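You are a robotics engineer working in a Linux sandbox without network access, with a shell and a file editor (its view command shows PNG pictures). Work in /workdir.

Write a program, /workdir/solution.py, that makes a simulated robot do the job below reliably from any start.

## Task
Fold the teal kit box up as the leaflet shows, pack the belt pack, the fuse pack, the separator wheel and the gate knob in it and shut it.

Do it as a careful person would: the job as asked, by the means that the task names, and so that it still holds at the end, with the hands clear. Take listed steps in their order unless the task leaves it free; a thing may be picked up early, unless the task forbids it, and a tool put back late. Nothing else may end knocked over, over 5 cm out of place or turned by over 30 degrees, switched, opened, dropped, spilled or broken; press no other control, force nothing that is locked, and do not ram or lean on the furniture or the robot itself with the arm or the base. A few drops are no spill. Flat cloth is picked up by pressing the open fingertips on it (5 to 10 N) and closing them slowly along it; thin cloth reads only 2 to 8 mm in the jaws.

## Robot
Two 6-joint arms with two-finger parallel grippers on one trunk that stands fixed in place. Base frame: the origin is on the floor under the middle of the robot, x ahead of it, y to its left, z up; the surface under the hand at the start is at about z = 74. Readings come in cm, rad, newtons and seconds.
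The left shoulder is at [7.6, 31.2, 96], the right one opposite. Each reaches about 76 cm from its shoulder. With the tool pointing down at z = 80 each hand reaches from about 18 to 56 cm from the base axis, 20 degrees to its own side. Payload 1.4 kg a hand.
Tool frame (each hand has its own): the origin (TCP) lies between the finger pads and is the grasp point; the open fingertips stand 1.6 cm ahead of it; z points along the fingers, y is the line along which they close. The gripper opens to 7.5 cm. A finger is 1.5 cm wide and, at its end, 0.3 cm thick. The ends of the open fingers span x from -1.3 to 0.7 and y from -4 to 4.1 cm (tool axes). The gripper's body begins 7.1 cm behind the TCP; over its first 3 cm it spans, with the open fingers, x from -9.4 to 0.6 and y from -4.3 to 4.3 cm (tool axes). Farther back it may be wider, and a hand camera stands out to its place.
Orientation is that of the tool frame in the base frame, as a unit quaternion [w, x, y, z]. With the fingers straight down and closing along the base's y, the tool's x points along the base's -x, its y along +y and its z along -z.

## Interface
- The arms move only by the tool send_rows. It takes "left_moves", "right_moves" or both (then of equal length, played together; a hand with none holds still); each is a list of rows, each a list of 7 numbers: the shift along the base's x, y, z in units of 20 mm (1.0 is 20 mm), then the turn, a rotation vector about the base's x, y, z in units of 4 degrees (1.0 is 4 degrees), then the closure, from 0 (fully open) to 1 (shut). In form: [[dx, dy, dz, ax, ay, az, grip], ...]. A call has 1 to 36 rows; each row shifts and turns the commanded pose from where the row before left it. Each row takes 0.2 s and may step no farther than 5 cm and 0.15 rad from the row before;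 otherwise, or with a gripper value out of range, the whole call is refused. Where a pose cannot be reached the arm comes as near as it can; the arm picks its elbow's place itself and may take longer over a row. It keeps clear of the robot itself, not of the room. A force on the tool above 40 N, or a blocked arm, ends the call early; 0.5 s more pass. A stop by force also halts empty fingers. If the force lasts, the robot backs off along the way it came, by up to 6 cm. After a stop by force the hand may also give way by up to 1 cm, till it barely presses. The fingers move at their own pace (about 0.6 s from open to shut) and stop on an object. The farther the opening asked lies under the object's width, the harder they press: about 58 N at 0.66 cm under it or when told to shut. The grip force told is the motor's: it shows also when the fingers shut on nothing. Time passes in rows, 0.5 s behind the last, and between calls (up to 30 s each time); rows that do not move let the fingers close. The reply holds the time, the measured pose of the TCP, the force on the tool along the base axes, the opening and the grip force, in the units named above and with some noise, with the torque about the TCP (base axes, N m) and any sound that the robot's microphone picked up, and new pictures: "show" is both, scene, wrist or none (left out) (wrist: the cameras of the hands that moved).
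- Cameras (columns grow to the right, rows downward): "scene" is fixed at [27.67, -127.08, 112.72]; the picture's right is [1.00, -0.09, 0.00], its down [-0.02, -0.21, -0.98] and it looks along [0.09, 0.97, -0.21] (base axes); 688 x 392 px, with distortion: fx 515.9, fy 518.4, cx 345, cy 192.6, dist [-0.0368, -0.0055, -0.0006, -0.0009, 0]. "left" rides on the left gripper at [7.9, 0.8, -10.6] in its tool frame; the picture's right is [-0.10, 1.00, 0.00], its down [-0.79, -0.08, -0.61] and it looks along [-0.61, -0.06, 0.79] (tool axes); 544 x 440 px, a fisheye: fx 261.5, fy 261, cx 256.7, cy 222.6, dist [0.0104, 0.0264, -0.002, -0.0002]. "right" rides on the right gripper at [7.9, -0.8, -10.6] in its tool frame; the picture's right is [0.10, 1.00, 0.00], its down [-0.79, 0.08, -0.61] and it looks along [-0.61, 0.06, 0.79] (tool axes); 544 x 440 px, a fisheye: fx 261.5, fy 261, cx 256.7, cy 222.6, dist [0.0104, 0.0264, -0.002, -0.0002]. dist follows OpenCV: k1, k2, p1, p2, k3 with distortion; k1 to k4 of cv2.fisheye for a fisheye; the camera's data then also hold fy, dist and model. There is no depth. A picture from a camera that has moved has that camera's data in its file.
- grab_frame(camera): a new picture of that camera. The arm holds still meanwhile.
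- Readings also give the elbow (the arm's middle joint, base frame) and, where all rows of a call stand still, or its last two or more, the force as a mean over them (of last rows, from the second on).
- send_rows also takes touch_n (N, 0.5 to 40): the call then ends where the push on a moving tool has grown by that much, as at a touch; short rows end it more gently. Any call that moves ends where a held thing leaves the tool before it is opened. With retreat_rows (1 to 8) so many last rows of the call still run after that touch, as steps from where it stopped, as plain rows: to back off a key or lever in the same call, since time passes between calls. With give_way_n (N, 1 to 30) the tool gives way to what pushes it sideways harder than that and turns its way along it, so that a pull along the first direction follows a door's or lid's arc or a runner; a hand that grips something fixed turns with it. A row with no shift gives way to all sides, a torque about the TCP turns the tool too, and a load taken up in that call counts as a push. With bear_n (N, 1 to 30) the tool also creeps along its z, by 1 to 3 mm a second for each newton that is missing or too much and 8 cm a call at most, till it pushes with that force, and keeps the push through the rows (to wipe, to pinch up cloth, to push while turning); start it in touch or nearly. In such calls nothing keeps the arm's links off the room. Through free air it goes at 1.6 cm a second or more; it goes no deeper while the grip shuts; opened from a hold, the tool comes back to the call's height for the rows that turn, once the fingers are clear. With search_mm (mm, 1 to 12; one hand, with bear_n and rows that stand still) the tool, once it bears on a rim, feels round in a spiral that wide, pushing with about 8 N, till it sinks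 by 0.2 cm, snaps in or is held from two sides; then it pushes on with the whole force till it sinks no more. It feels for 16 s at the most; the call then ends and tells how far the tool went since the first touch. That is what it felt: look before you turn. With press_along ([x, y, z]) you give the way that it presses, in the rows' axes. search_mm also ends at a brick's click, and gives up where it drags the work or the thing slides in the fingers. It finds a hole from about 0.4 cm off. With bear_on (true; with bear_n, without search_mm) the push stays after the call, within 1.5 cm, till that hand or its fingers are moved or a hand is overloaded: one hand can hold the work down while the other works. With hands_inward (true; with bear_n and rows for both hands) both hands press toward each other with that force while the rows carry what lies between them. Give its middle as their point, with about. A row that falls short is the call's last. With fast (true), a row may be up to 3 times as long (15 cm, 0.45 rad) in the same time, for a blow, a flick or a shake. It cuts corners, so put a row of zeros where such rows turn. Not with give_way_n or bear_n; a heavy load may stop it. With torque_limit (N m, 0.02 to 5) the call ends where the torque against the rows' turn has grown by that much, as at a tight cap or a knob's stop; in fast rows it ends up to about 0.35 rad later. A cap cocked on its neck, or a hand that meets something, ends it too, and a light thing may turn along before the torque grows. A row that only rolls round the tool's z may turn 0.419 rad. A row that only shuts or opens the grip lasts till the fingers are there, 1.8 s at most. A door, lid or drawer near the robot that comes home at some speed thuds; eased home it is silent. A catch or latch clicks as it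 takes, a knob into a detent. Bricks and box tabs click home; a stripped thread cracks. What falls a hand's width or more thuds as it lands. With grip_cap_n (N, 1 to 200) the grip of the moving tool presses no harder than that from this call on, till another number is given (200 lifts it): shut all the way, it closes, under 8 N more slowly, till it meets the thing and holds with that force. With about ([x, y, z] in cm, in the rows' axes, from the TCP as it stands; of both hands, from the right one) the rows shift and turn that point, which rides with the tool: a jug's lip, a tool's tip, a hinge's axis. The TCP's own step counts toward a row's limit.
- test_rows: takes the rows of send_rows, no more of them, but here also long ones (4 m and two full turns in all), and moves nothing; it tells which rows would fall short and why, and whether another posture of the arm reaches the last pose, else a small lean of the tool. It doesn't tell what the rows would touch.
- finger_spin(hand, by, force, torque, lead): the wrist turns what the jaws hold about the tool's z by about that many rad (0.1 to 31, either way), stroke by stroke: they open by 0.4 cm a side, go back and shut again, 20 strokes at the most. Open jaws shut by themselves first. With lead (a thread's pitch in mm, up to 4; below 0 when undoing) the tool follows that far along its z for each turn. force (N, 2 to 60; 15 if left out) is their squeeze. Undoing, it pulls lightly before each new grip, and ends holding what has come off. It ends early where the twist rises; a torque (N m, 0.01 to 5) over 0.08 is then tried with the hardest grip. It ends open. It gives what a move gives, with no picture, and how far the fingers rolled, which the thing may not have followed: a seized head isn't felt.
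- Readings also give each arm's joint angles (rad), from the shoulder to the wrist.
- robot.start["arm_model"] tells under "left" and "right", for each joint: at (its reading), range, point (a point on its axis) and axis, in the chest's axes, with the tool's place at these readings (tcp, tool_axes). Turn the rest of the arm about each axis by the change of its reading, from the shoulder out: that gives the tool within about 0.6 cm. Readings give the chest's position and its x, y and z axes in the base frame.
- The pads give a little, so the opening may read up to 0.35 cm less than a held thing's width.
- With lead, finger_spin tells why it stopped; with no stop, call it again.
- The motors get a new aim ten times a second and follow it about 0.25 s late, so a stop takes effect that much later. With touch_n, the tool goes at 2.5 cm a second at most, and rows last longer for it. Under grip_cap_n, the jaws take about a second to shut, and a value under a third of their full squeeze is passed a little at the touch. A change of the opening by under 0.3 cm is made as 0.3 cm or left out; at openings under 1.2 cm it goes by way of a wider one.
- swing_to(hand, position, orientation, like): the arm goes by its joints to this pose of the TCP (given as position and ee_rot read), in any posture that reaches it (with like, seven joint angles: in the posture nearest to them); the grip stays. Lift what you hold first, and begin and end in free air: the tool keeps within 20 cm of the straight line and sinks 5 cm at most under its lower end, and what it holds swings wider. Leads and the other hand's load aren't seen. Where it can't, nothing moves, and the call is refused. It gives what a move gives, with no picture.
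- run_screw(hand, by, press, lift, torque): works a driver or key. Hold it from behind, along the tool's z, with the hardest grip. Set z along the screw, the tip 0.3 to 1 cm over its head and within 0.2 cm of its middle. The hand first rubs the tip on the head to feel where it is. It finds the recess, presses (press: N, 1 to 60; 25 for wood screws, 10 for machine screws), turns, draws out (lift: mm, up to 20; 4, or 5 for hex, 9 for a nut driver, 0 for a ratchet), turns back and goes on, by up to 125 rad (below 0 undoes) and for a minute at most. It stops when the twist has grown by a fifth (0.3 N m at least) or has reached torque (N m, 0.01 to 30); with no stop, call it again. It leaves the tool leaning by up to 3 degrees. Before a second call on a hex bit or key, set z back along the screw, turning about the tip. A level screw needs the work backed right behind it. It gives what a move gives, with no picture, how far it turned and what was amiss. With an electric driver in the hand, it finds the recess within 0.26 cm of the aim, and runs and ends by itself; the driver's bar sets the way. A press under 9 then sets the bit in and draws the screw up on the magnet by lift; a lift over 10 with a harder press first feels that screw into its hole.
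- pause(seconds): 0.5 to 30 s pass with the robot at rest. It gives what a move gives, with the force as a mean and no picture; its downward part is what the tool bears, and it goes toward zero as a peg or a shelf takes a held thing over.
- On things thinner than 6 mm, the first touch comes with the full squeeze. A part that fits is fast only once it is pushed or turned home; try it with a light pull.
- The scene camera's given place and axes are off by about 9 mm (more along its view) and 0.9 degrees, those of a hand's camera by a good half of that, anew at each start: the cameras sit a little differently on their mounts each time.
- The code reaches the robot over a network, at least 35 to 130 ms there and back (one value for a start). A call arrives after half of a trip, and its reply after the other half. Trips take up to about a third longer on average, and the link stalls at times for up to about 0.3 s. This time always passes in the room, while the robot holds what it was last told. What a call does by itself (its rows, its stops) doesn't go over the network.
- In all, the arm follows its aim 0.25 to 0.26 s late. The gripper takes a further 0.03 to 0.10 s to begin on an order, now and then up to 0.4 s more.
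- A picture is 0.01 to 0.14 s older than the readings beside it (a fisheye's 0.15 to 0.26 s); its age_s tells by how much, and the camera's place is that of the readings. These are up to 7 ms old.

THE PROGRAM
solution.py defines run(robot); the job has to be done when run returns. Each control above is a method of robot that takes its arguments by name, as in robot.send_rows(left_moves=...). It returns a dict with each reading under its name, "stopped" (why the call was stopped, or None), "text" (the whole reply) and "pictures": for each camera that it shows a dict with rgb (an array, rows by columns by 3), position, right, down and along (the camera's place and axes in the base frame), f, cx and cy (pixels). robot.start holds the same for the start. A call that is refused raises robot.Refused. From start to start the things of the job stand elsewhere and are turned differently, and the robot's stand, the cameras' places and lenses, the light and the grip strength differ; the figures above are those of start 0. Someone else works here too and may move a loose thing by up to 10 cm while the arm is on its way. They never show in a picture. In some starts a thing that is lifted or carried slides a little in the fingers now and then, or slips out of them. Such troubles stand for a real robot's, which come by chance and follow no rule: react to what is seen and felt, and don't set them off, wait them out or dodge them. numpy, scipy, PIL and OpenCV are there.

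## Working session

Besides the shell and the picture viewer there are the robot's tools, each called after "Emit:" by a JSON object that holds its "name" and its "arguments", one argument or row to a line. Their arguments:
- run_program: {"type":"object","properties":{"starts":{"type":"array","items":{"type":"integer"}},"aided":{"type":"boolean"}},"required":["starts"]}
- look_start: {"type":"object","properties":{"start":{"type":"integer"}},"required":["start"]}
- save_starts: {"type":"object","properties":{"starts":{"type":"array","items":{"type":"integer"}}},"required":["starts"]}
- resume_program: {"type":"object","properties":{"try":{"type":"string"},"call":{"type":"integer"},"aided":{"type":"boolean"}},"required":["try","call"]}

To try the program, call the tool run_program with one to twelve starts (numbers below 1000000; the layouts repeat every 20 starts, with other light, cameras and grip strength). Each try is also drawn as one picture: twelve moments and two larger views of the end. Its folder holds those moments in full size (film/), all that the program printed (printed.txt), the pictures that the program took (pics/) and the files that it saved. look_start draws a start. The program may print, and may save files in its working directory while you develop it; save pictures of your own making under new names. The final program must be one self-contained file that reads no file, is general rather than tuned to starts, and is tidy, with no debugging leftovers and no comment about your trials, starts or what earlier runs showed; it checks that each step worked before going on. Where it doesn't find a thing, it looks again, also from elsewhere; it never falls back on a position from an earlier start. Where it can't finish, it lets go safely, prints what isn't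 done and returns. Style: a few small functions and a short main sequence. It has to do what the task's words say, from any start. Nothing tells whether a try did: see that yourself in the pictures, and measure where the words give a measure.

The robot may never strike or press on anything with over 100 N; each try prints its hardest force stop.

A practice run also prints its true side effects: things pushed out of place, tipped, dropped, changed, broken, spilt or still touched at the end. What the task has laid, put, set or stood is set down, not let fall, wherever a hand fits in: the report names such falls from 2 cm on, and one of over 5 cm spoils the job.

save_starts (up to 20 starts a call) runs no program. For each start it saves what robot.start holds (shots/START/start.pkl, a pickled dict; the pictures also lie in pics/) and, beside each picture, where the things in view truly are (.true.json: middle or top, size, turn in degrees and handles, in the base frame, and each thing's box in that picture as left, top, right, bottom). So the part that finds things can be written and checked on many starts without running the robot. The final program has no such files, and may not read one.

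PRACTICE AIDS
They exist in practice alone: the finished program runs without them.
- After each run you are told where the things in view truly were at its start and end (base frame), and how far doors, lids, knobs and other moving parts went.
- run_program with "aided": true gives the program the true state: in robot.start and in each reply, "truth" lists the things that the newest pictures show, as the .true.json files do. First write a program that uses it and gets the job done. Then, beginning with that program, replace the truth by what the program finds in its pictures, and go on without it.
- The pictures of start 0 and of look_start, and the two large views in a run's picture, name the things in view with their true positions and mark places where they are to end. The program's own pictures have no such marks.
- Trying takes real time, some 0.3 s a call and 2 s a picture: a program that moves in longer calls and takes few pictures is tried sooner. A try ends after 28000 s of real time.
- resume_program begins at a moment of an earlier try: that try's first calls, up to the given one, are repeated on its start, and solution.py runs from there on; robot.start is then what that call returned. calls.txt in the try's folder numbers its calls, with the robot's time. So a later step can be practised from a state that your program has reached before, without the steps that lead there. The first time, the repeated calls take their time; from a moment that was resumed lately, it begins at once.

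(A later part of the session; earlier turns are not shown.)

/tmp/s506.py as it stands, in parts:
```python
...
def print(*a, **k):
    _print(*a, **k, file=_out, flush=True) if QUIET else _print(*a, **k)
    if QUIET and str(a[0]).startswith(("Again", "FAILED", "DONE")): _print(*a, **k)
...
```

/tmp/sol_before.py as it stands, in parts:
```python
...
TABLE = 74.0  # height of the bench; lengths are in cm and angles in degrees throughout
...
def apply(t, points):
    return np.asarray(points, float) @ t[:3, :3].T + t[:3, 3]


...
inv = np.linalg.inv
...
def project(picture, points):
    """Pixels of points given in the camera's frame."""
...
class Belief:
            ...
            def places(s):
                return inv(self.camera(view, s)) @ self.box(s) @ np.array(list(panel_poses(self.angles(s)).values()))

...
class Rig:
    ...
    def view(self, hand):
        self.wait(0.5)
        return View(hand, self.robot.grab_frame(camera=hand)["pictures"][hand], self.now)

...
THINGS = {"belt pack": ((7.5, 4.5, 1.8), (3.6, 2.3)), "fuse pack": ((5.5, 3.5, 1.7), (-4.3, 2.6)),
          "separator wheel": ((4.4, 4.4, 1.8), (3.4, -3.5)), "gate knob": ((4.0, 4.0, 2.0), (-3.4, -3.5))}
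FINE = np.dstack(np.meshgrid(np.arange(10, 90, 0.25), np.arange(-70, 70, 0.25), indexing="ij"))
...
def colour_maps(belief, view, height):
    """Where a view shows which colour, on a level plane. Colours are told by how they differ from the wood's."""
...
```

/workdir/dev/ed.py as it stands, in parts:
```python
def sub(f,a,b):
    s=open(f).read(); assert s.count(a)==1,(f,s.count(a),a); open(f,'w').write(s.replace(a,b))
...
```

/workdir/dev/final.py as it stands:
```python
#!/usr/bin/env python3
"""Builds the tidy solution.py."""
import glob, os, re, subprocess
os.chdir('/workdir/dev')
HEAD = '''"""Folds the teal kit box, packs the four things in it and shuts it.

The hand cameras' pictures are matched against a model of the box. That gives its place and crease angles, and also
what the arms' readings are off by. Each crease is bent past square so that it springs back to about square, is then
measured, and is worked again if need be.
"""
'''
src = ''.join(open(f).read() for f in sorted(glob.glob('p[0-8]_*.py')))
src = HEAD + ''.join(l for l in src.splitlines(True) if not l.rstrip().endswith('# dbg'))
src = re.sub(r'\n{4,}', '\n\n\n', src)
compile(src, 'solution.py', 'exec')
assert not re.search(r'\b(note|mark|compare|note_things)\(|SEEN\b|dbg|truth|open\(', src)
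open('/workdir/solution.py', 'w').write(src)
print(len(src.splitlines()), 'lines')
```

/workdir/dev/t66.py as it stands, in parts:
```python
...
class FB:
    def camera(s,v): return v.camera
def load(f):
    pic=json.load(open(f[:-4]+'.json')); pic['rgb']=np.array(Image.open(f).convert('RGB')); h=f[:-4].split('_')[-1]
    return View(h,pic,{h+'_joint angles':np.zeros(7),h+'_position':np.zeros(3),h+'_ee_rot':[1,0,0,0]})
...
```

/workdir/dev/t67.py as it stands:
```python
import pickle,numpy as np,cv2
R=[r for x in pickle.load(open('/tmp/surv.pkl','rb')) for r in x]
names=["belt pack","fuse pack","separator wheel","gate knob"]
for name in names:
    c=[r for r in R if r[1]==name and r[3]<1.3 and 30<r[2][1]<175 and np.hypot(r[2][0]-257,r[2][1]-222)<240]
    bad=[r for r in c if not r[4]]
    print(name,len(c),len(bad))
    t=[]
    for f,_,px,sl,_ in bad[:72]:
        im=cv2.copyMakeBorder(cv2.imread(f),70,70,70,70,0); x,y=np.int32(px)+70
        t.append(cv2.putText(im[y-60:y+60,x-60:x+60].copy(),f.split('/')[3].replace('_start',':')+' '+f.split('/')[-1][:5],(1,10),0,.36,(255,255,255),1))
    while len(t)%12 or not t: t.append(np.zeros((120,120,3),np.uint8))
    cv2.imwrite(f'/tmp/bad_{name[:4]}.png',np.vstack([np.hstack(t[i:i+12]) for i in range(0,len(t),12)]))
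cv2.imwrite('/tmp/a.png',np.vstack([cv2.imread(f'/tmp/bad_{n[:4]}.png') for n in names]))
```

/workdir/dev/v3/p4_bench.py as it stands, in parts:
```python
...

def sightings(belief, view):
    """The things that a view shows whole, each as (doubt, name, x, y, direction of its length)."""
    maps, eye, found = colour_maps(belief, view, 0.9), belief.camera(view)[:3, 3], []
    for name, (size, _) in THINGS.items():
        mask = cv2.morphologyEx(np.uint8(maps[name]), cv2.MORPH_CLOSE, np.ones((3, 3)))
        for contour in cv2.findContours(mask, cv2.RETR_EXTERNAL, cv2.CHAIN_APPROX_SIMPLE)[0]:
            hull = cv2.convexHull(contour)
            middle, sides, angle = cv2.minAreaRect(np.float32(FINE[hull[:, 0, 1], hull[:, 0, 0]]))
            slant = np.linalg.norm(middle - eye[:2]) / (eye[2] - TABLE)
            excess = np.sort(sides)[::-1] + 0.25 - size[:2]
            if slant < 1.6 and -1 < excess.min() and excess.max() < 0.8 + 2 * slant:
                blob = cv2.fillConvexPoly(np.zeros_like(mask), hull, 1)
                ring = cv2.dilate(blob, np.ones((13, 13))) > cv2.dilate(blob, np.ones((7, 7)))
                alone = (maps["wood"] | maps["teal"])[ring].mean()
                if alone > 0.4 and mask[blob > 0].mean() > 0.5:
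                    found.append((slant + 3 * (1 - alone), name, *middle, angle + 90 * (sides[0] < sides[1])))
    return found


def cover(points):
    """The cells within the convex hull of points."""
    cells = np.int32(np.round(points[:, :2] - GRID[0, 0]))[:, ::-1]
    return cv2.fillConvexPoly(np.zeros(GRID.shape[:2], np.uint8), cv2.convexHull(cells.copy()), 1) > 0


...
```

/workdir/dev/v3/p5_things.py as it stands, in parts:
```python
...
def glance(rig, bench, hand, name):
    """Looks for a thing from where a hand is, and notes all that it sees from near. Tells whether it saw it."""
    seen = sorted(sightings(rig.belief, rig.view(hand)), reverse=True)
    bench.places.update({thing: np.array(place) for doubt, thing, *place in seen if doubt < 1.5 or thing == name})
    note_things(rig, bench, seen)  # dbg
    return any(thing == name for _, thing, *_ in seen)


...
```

View /tmp/a.png

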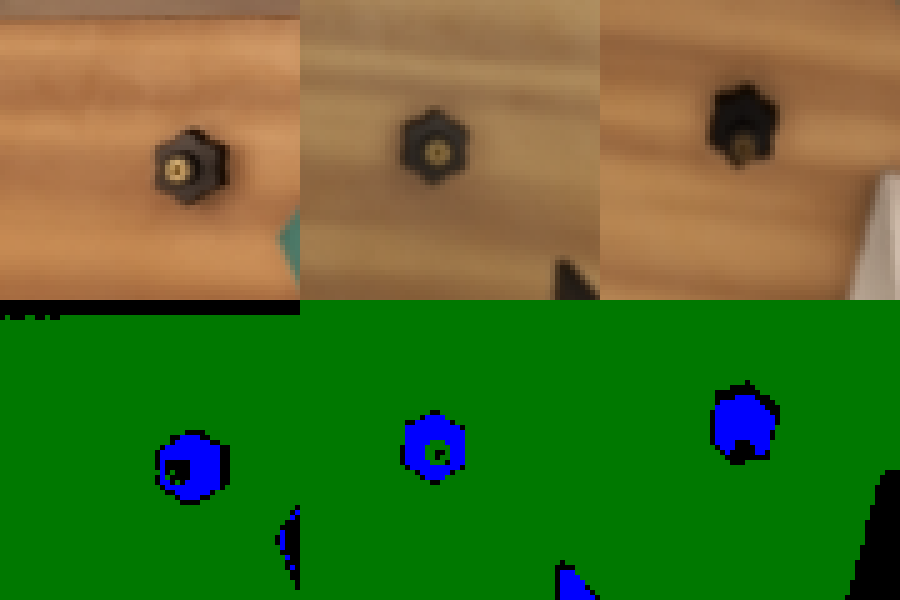

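```bash
cd /workdir/dev; cat > t69.py <<'E'
from t66 import *
def cands(belief, view):
    maps, eye, found = colour_maps(belief, view, 0.9), belief.camera(view)[:3, 3], []
    for name, (size, _) in THINGS.items():
        mask = cv2.morphologyEx(np.uint8(maps[name]), cv2.MORPH_CLOSE, np.ones((3, 3)))
        for contour in cv2.findContours(mask, cv2.RETR_EXTERNAL, cv2.CHAIN_APPROX_SIMPLE)[0]:
            hull = cv2.convexHull(contour)
            middle, sides, angle = cv2.minAreaRect(np.float32(FINE[hull[:, 0, 1], hull[:, 0, 0]]))
            slant = np.linalg.norm(middle - eye[:2]) / (eye[2] - TABLE)
            excess = np.sort(sides)[::-1] + 0.25 - size[:2]
            if slant < 1.6 and -1.6 < excess.min() and excess.max() < 0.8 + 2 * slant:
                blob = cv2.fillConvexPoly(np.zeros_like(mask), hull, 1)
                ring = cv2.dilate(blob, np.ones((13, 13))) > cv2.dilate(blob, np.ones((7, 7)))
                alone = (maps["wood"] | maps["teal"])[ring].mean()
                solid=cv2.drawContours(np.zeros_like(mask),[contour],0,1,-1)[blob>0].mean()
                if alone > 0.3:
                    found.append(dict(name=name,slant=slant,alone=alone,fill=mask[blob>0].mean(),solid=solid,low=excess.min(),bg=(maps['wood']|maps['teal'])[blob>0].mean(),mid=middle,px=project(view.picture,apply(inv(view.camera),(*middle,TABLE+.9)))))
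    return found
def two(f):
    return [dict(c,f=f) for c in cands(FB(),load(f))]
if __name__=='__main__':
    fs=[f for r in ('075','076','082','085','094') for f in sorted(glob.glob(f'/workdir/runs/{r}_start*/pics/*.png')) if 'scene' not in f]
    print(len(fs))
    with Pool() as P: R=P.map(two,fs,20)
    pickle.dump([c for r in R for c in r],open('/tmp/cands.pkl','wb'))
E
time OMP_NUM_THREADS=1 python t69.py
cat > t70.py <<'E'
import pickle,numpy as np,cv2,sys
C=pickle.load(open('/tmp/cands.pkl','rb'))
old=lambda c:c['alone']>.4 and c['fill']>.5 and c['low']>-1
def sheet(L,out='/tmp/a.png',k=14):
    t=[]
    for c in L:
        im=cv2.copyMakeBorder(cv2.imread(c['f']),150,150,150,150,0); x,y=np.int32(c['px'])+150
        p=im[y-55:y+55,x-55:x+55].copy()
        cv2.putText(p,f"{c['name'][:4]} {c['slant']+3*(1-c['alone']):.1f} {c['low']:.1f}",(1,10),0,.36,(255,255,255),1)
        cv2.putText(p,f"{c['fill']:.2f} {c['solid']:.2f} {c['bg']:.2f}",(1,105),0,.36,(255,255,255),1); t.append(p)
    while len(t)%k or not t: t.append(np.zeros((110,110,3),np.uint8))
    cv2.imwrite(out,np.vstack([np.hstack(t[i:i+k]) for i in range(0,len(t),k)]))
if __name__=='__main__':
    new=lambda c:c['alone']>.4 and c['fill']>.25 and c['low']>-1.3
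    L=sorted([c for c in C if new(c) and not old(c)],key=lambda c:(c['name'],c['fill']>.5,c['slant']+3*(1-c['alone'])))
    print(sum(map(old,C)),len(L)); sheet(L[::max(1,len(L)//140+1)])
E
python t70.py
```

```text
5217
4912 395
real	2m55.441s
user	4m46.313s
sys	0m52.907s
```

View /tmp/a.png

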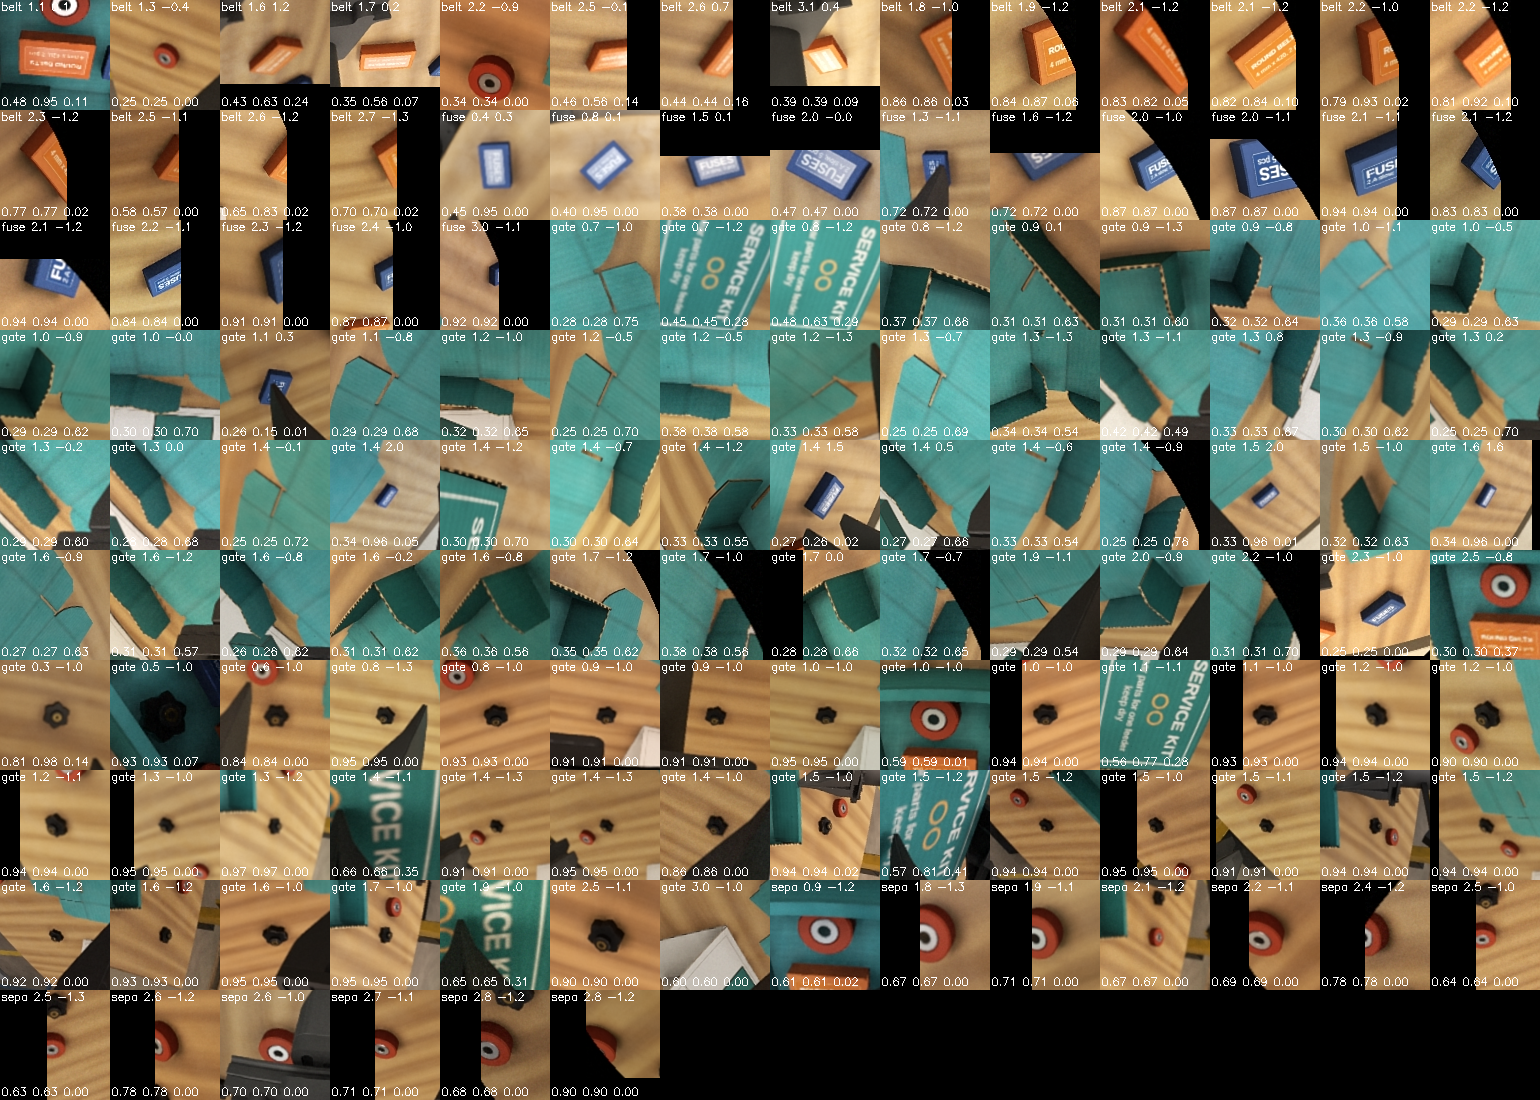

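```bash
cd /workdir/dev; python - <<'E'
from t70 import *
K=sorted([c for c in C if c['name']=='gate knob' and c['alone']>.4 and c['low']>-1.4 and .5<c['fill']<.8],key=lambda c:c['fill'])
print(len(K),np.histogram([c['fill'] for c in C if c['name']=='gate knob' and old(c)],np.arange(.5,1.01,.05))[0])
P=[c for c in C if c['name']!='gate knob' and c['alone']>.4 and c['low']>-1 and c['fill']<=.5 and c['solid']>.5]
print(len(P))
sheet(K[::len(K)//112+1]+P[:42])
E
```

```text
93 [  4   3   5   3   1  47 308 358 582  50]
16
```

View /tmp/a.png

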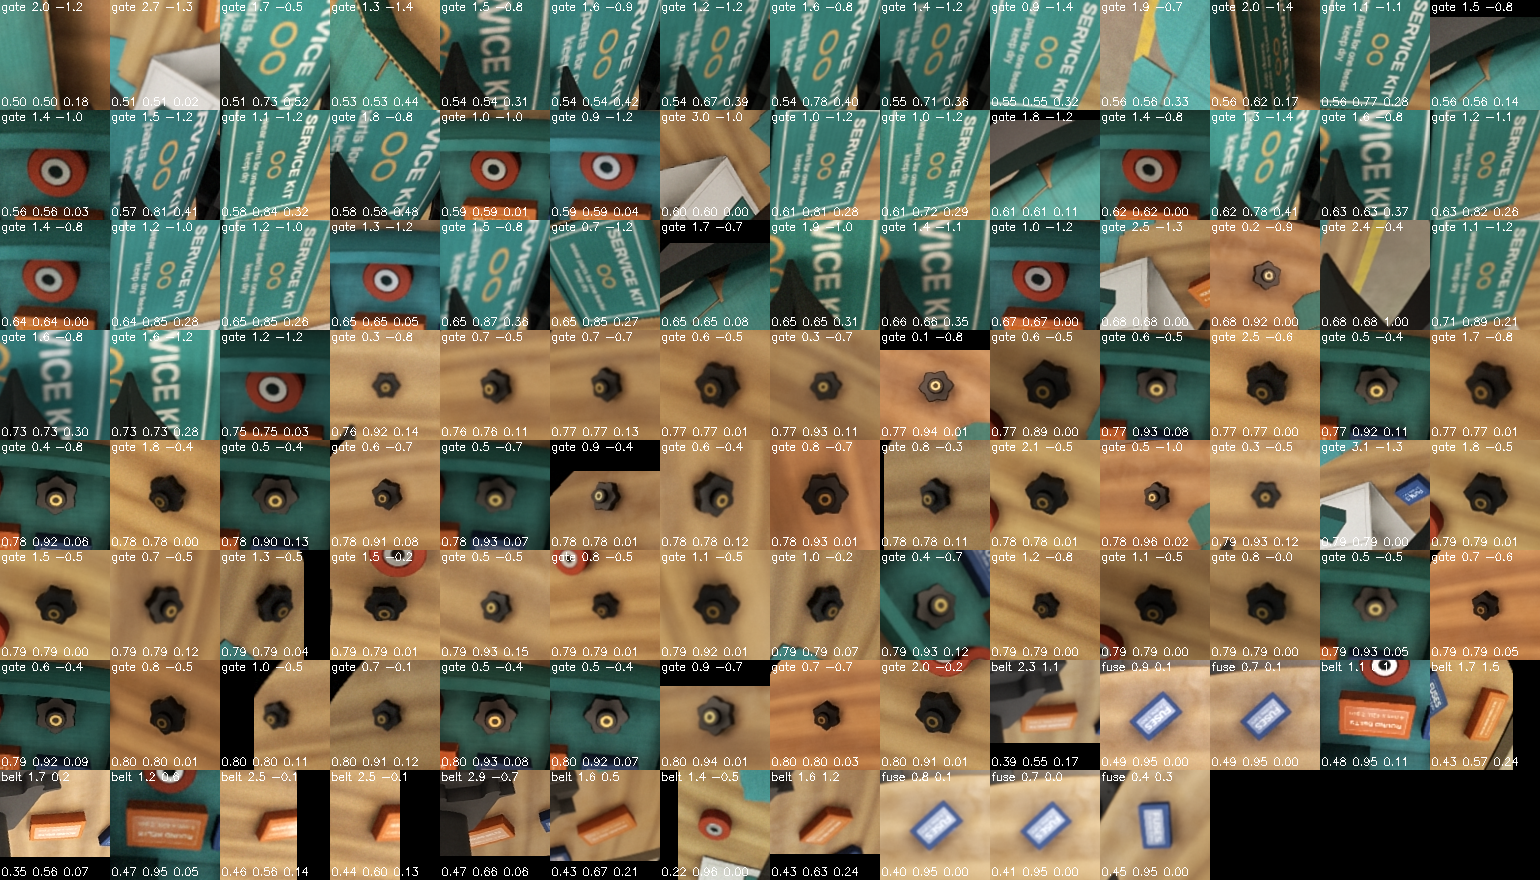

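```bash
cd /workdir/dev; python - <<'E'
s=open('t69.py').read()
s=s.replace("                if alone > 0.3:","                near=cv2.dilate(blob,np.ones((7,7)))>0\n                if alone > 0.3:")
s=s.replace("low=excess.min(),","low=excess.min(),teal=maps['teal'][blob>0].mean(),riv={o:maps[o][near].sum()/maps[name][near].sum() for o in THINGS if o!=name},")
open('t69.py','w').write(s)
E
time OMP_NUM_THREADS=1 python t69.py
python - <<'E'
from t70 import *
rv=lambda c:max(c['riv'].values())
for c in C: c['bg']=c['teal']; 
new=lambda c:c['alone']>.4 and c['solid']>.55 and c['low']>-1.3 and c['teal']<.12 and rv(c)<1
lost=sorted([c for c in C if old(c) and not new(c)],key=lambda c:c['name'])
won=sorted([c for c in C if not old(c) and new(c)],key=lambda c:(c['name'],c['slant']+3*(1-c['alone'])))
print(len(lost),len(won))
for n in ("belt pack","fuse pack","separator wheel","gate knob"):
    T=[c for c in C if c['name']==n and old(c) and c['slant']+3*(1-c['alone'])<1.5]
    print(n,len(T),'teal',np.percentile([c['teal'] for c in T],[50,95,99,100]).round(2),'riv',np.percentile([rv(c) for c in T],[50,95,99,100]).round(2),'solid',np.percentile([c['solid'] for c in T],[0,1,5,50]).round(2))
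won=[c for c in won if c['slant']+3*(1-c['alone'])<1.5 or c['name']=='gate knob']
for c in lost+won: c['solid'],c['fill']=rv(c),c['solid']
print(len(won))
sheet(lost+[lost[0]]*(-len(lost)%14)+won[::len(won)//98+1])
E
```

```text
5217
40 188
belt pack 753 teal [0. 0. 0. 0.] riv [0.   0.16 0.19 0.24] solid [0.76 0.79 0.89 0.96]
fuse pack 670 teal [0.   0.03 0.04 0.05] riv [0.16 0.34 0.69 1.25] solid [0.55 0.72 0.93 0.95]
separator wheel 1177 teal [0.   0.01 0.02 0.03] riv [0.19 0.53 0.7  0.81] solid [0.59 0.6  0.67 0.97]
gate knob 1200 teal [0.   0.05 0.07 0.31] riv [0.07 0.22 0.29 2.18] solid [0.54 0.79 0.82 0.92]
100
real	2m59.071s
user	5m9.039s
sys	0m41.101s
```

View /tmp/a.png

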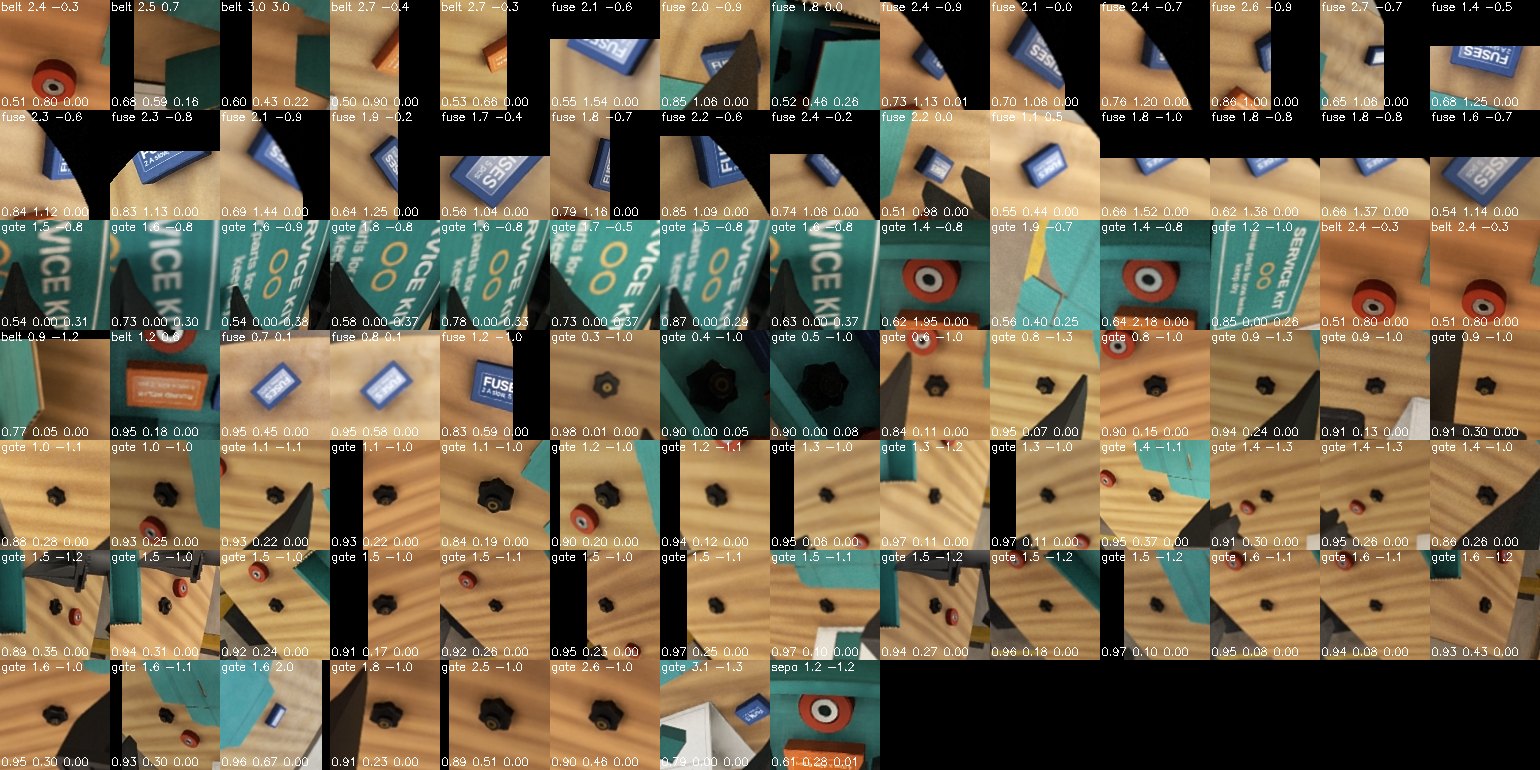

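```bash
cd /workdir/dev; python - <<'E'
from ed import *
s=open('p4_bench.py').read()
a=s.index('def sightings('); b=s.index('def cover(')
new='''def bare_around(maps, name, contour):
    """How much of the ground around a blob is bare, or 0 if the blob is not mainly of a thing's own colour."""
    solid, blob = (cv2.drawContours(np.zeros(FINE.shape[:2], np.uint8), [c], 0, 1, -1) for c in (contour, cv2.convexHull(contour)))
    inside, near, around = (cv2.dilate(blob, np.ones((n, n))) > 0 for n in (1, 7, 13))
    own = maps[name] if name == "gate knob" else solid  # a label may glare, so that only a pack's rim keeps its colour
    rival = max(maps[other][near].sum() for other in set(THINGS) - {name, "gate knob"})
    if own[inside].mean() < 0.5 or maps["teal"][inside].mean() > 0.15 or rival > maps[name][near].sum():
        return 0
    return (maps["wood"] | maps["teal"])[around & ~near].mean()


def sightings(belief, view):
    """The things that a view shows whole, each as (doubt, name, x, y, direction of its length)."""
    maps, eye, found = colour_maps(belief, view, 0.9), belief.camera(view)[:3, 3], []
    for name, (size, _) in THINGS.items():
        mask = cv2.morphologyEx(np.uint8(maps[name]), cv2.MORPH_CLOSE, np.ones((3, 3)))
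        least = -1.35 if name == "gate knob" else -1  # the knob's lobes blur away
        for contour in cv2.findContours(mask, cv2.RETR_EXTERNAL, cv2.CHAIN_APPROX_SIMPLE)[0]:
            middle, sides, angle = cv2.minAreaRect(np.float32(FINE[contour[:, 0, 1], contour[:, 0, 0]]))
            slant = np.linalg.norm(middle - eye[:2]) / (eye[2] - TABLE)
            excess = np.sort(sides)[::-1] + 0.25 - size[:2]
            if slant < 1.6 and least < excess.min() and excess.max() < 0.8 + 2 * slant:
                bare = bare_around(maps, name, contour)
                if bare > 0.4:
                    found.append((slant + 3 * (1 - bare), name, *middle, angle + 90 * (sides[0] < sides[1])))
    return found


'''
open('p4_bench.py','w').write(s[:a]+new+s[b:])
sub('p5_things.py','''    """Looks for a thing from where a hand is, and notes all that it sees from near. Tells whether it saw it."""
    seen = sorted(sightings(rig.belief, rig.view(hand)), reverse=True)
    bench.places.update({thing: np.array(place) for doubt, thing, *place in seen if doubt < 1.5 or thing == name})
''','''    """Looks for a thing from where a hand is, and notes if others have moved a little. Tells whether it saw it."""
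    seen = sorted(sightings(rig.belief, rig.view(hand)), reverse=True)
    for doubt, thing, *place in seen:
        if thing == name or doubt < 1.5 and np.linalg.norm(np.subtract(place, bench.places.get(thing, place))[:2]) < 15:
            bench.places[thing] = np.array(place)
''')
E
cat > t71.py <<'E'
from t66 import *
def two(f):
    v=load(f)
    return [dict(f=f,name=n,doubt=d,mid=(x,y),dirn=a,px=project(v.picture,apply(inv(v.camera),(x,y,TABLE+.9)))) for d,n,x,y,a in sightings(FB(),v)]
if __name__=='__main__':
    fs=[f for r in ('075','076','082','085','094') for f in sorted(glob.glob(f'/workdir/runs/{r}_start*/pics/*.png')) if 'scene' not in f]
    with Pool() as P: R=P.map(two,fs,20)
    pickle.dump([c for r in R for c in r],open('/tmp/new.pkl','wb'))
E
time OMP_NUM_THREADS=1 python t71.py;  OMP_NUM_THREADS=1 python t66.py; python t67.py
python - <<'E'
from t70 import *
N=pickle.load(open('/tmp/new.pkl','rb'))
key=lambda c:(c['f'],c['name'],round(c['mid'][0]),round(c['mid'][1]))
O={key(c):c for c in C if old(c)}; A={key(c):c for c in C}; NK={key(c):c for c in N}
lost=[c for k,c in O.items() if k not in NK]
won=[A.get(k) or dict(c,slant=c['doubt'],alone=1,low=0,fill=0,solid=0,bg=0) for k,c in NK.items() if k not in O]
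won.sort(key=lambda c:(c['name'],c['fill']))
print(len(N),len(lost),len(won))
K=[c for c in won if c['name']=='gate knob']; rest=[c for c in won if c['name']!='gate knob']
sheet(lost+[lost[0]]*(-len(lost)%14)+rest+K[:28]+K[28::6])
E
```

```text
111
belt pack 145 0
fuse pack 196 0
separator wheel 187 0
gate knob 214 0
4996 16 100
real	2m55.155s
user	4m44.851s
sys	0m58.602s
```

View /tmp/a.png

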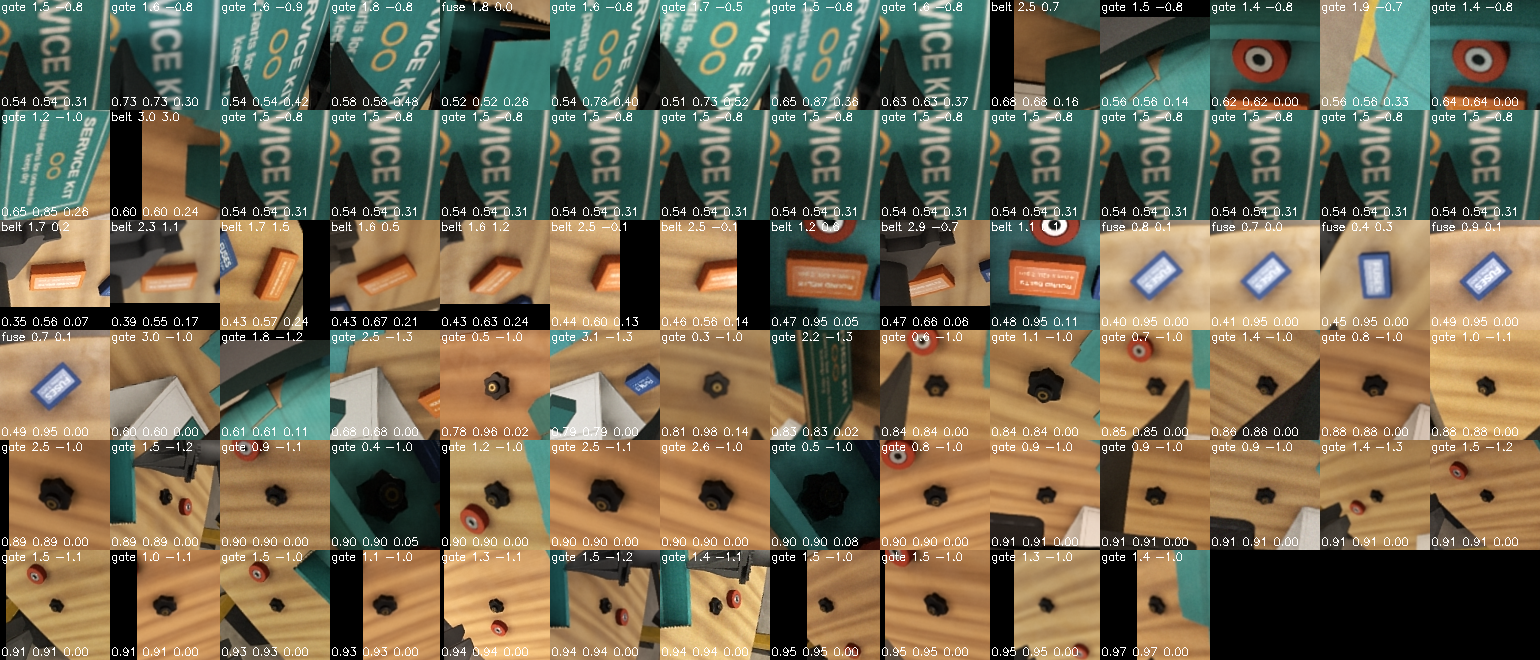

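```bash
cd /workdir/dev; python - <<'E'
from ed import *
sub('p4_bench.py',"                if bare > 0.4:\n","                if bare > (0.4 if excess.min() > -1 else 0.85):\n")
E
OMP_NUM_THREADS=1 python t66.py; python t67.py; ./final.py; cat dall.sh; mkdir -p v4; cp ../solution.py p*.py v4/; diff v3/solution.py v4/solution.py
```

```text
111
belt pack 145 0
fuse pack 196 0
separator wheel 187 0
gate knob 214 0
1638 lines
(./dry.py 0 1 2 3 4 5 6 7 8 9 "$@" > /tmp/d1.txt 2>&1 &  ./dry.py 10 11 12 13 14 15 16 17 18 19 "$@" > /tmp/d2.txt 2>&1; wait); cat /tmp/d1.txt /tmp/d2.txt | grep -v "calls\|slid " | tr '\n' ' ' | sed 's/start \([0-9]\)/\ns\1/g' | cut -c1-500
739a740,750
> def bare_around(maps, name, contour):
>     """How much of the ground around a blob is bare, or 0 if the blob is not mainly of a thing's own colour."""
>     solid, blob = (cv2.drawContours(np.zeros(FINE.shape[:2], np.uint8), [c], 0, 1, -1) for c in (contour, cv2.convexHull(contour)))
>     inside, near, around = (cv2.dilate(blob, np.ones((n, n))) > 0 for n in (1, 7, 13))
>     own = maps[name] if name == "gate knob" else solid  # a label may glare, so that only a pack's rim keeps its colour
>     rival = max(maps[other][near].sum() for other in set(THINGS) - {name, "gate knob"})
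>     if own[inside].mean() < 0.5 or maps["teal"][inside].mean() > 0.15 or rival > maps[name][near].sum():
>         return 0
>     return (maps["wood"] | maps["teal"])[around & ~near].mean()
> 
> 
744a756
>         least = -1.35 if name == "gate knob" else -1  # the knob's lobes blur away
746,747c758
<             hull = cv2.convexHull(contour)
<             middle, sides, angle = cv2.minAreaRect(np.float32(FINE[hull[:, 0, 1], hull[:, 0, 0]]))
---
>             middle, sides, angle = cv2.minAreaRect(np.float32(FINE[contour[:, 0, 1], contour[:, 0, 0]]))
750,755c761,764
<             if slant < 1.6 and -1 < excess.min() and excess.max() < 0.8 + 2 * slant:
<                 blob = cv2.fillConvexPoly(np.zeros_like(mask), hull, 1)
<                 ring = cv2.dilate(blob, np.ones((13, 13))) > cv2.dilate(blob, np.ones((7, 7)))
<                 alone = (maps["wood"] | maps["teal"])[ring].mean()
<                 if alone > 0.4 and mask[blob > 0].mean() > 0.5:
<                     found.append((slant + 3 * (1 - alone), name, *middle, angle + 90 * (sides[0] < sides[1])))
---
>             if slant < 1.6 and least < excess.min() and excess.max() < 0.8 + 2 * slant:
>                 bare = bare_around(maps, name, contour)
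>                 if bare > (0.4 if excess.min() > -1 else 0.85):
>                     found.append((slant + 3 * (1 - bare), name, *middle, angle + 90 * (sides[0] < sides[1])))
864c873
<     """Looks for a thing from where a hand is, and notes all that it sees from near. Tells whether it saw it."""
---
>     """Looks for a thing from where a hand is, and notes if others have moved a little. Tells whether it saw it."""
866c875,877
<     bench.places.update({thing: np.array(place) for doubt, thing, *place in seen if doubt < 1.5 or thing == name})
---
>     for doubt, thing, *place in seen:
>         if thing == name or doubt < 1.5 and np.linalg.norm(np.subtract(place, bench.places.get(thing, place))[:2]) < 15:
>             bench.places[thing] = np.array(place)
```

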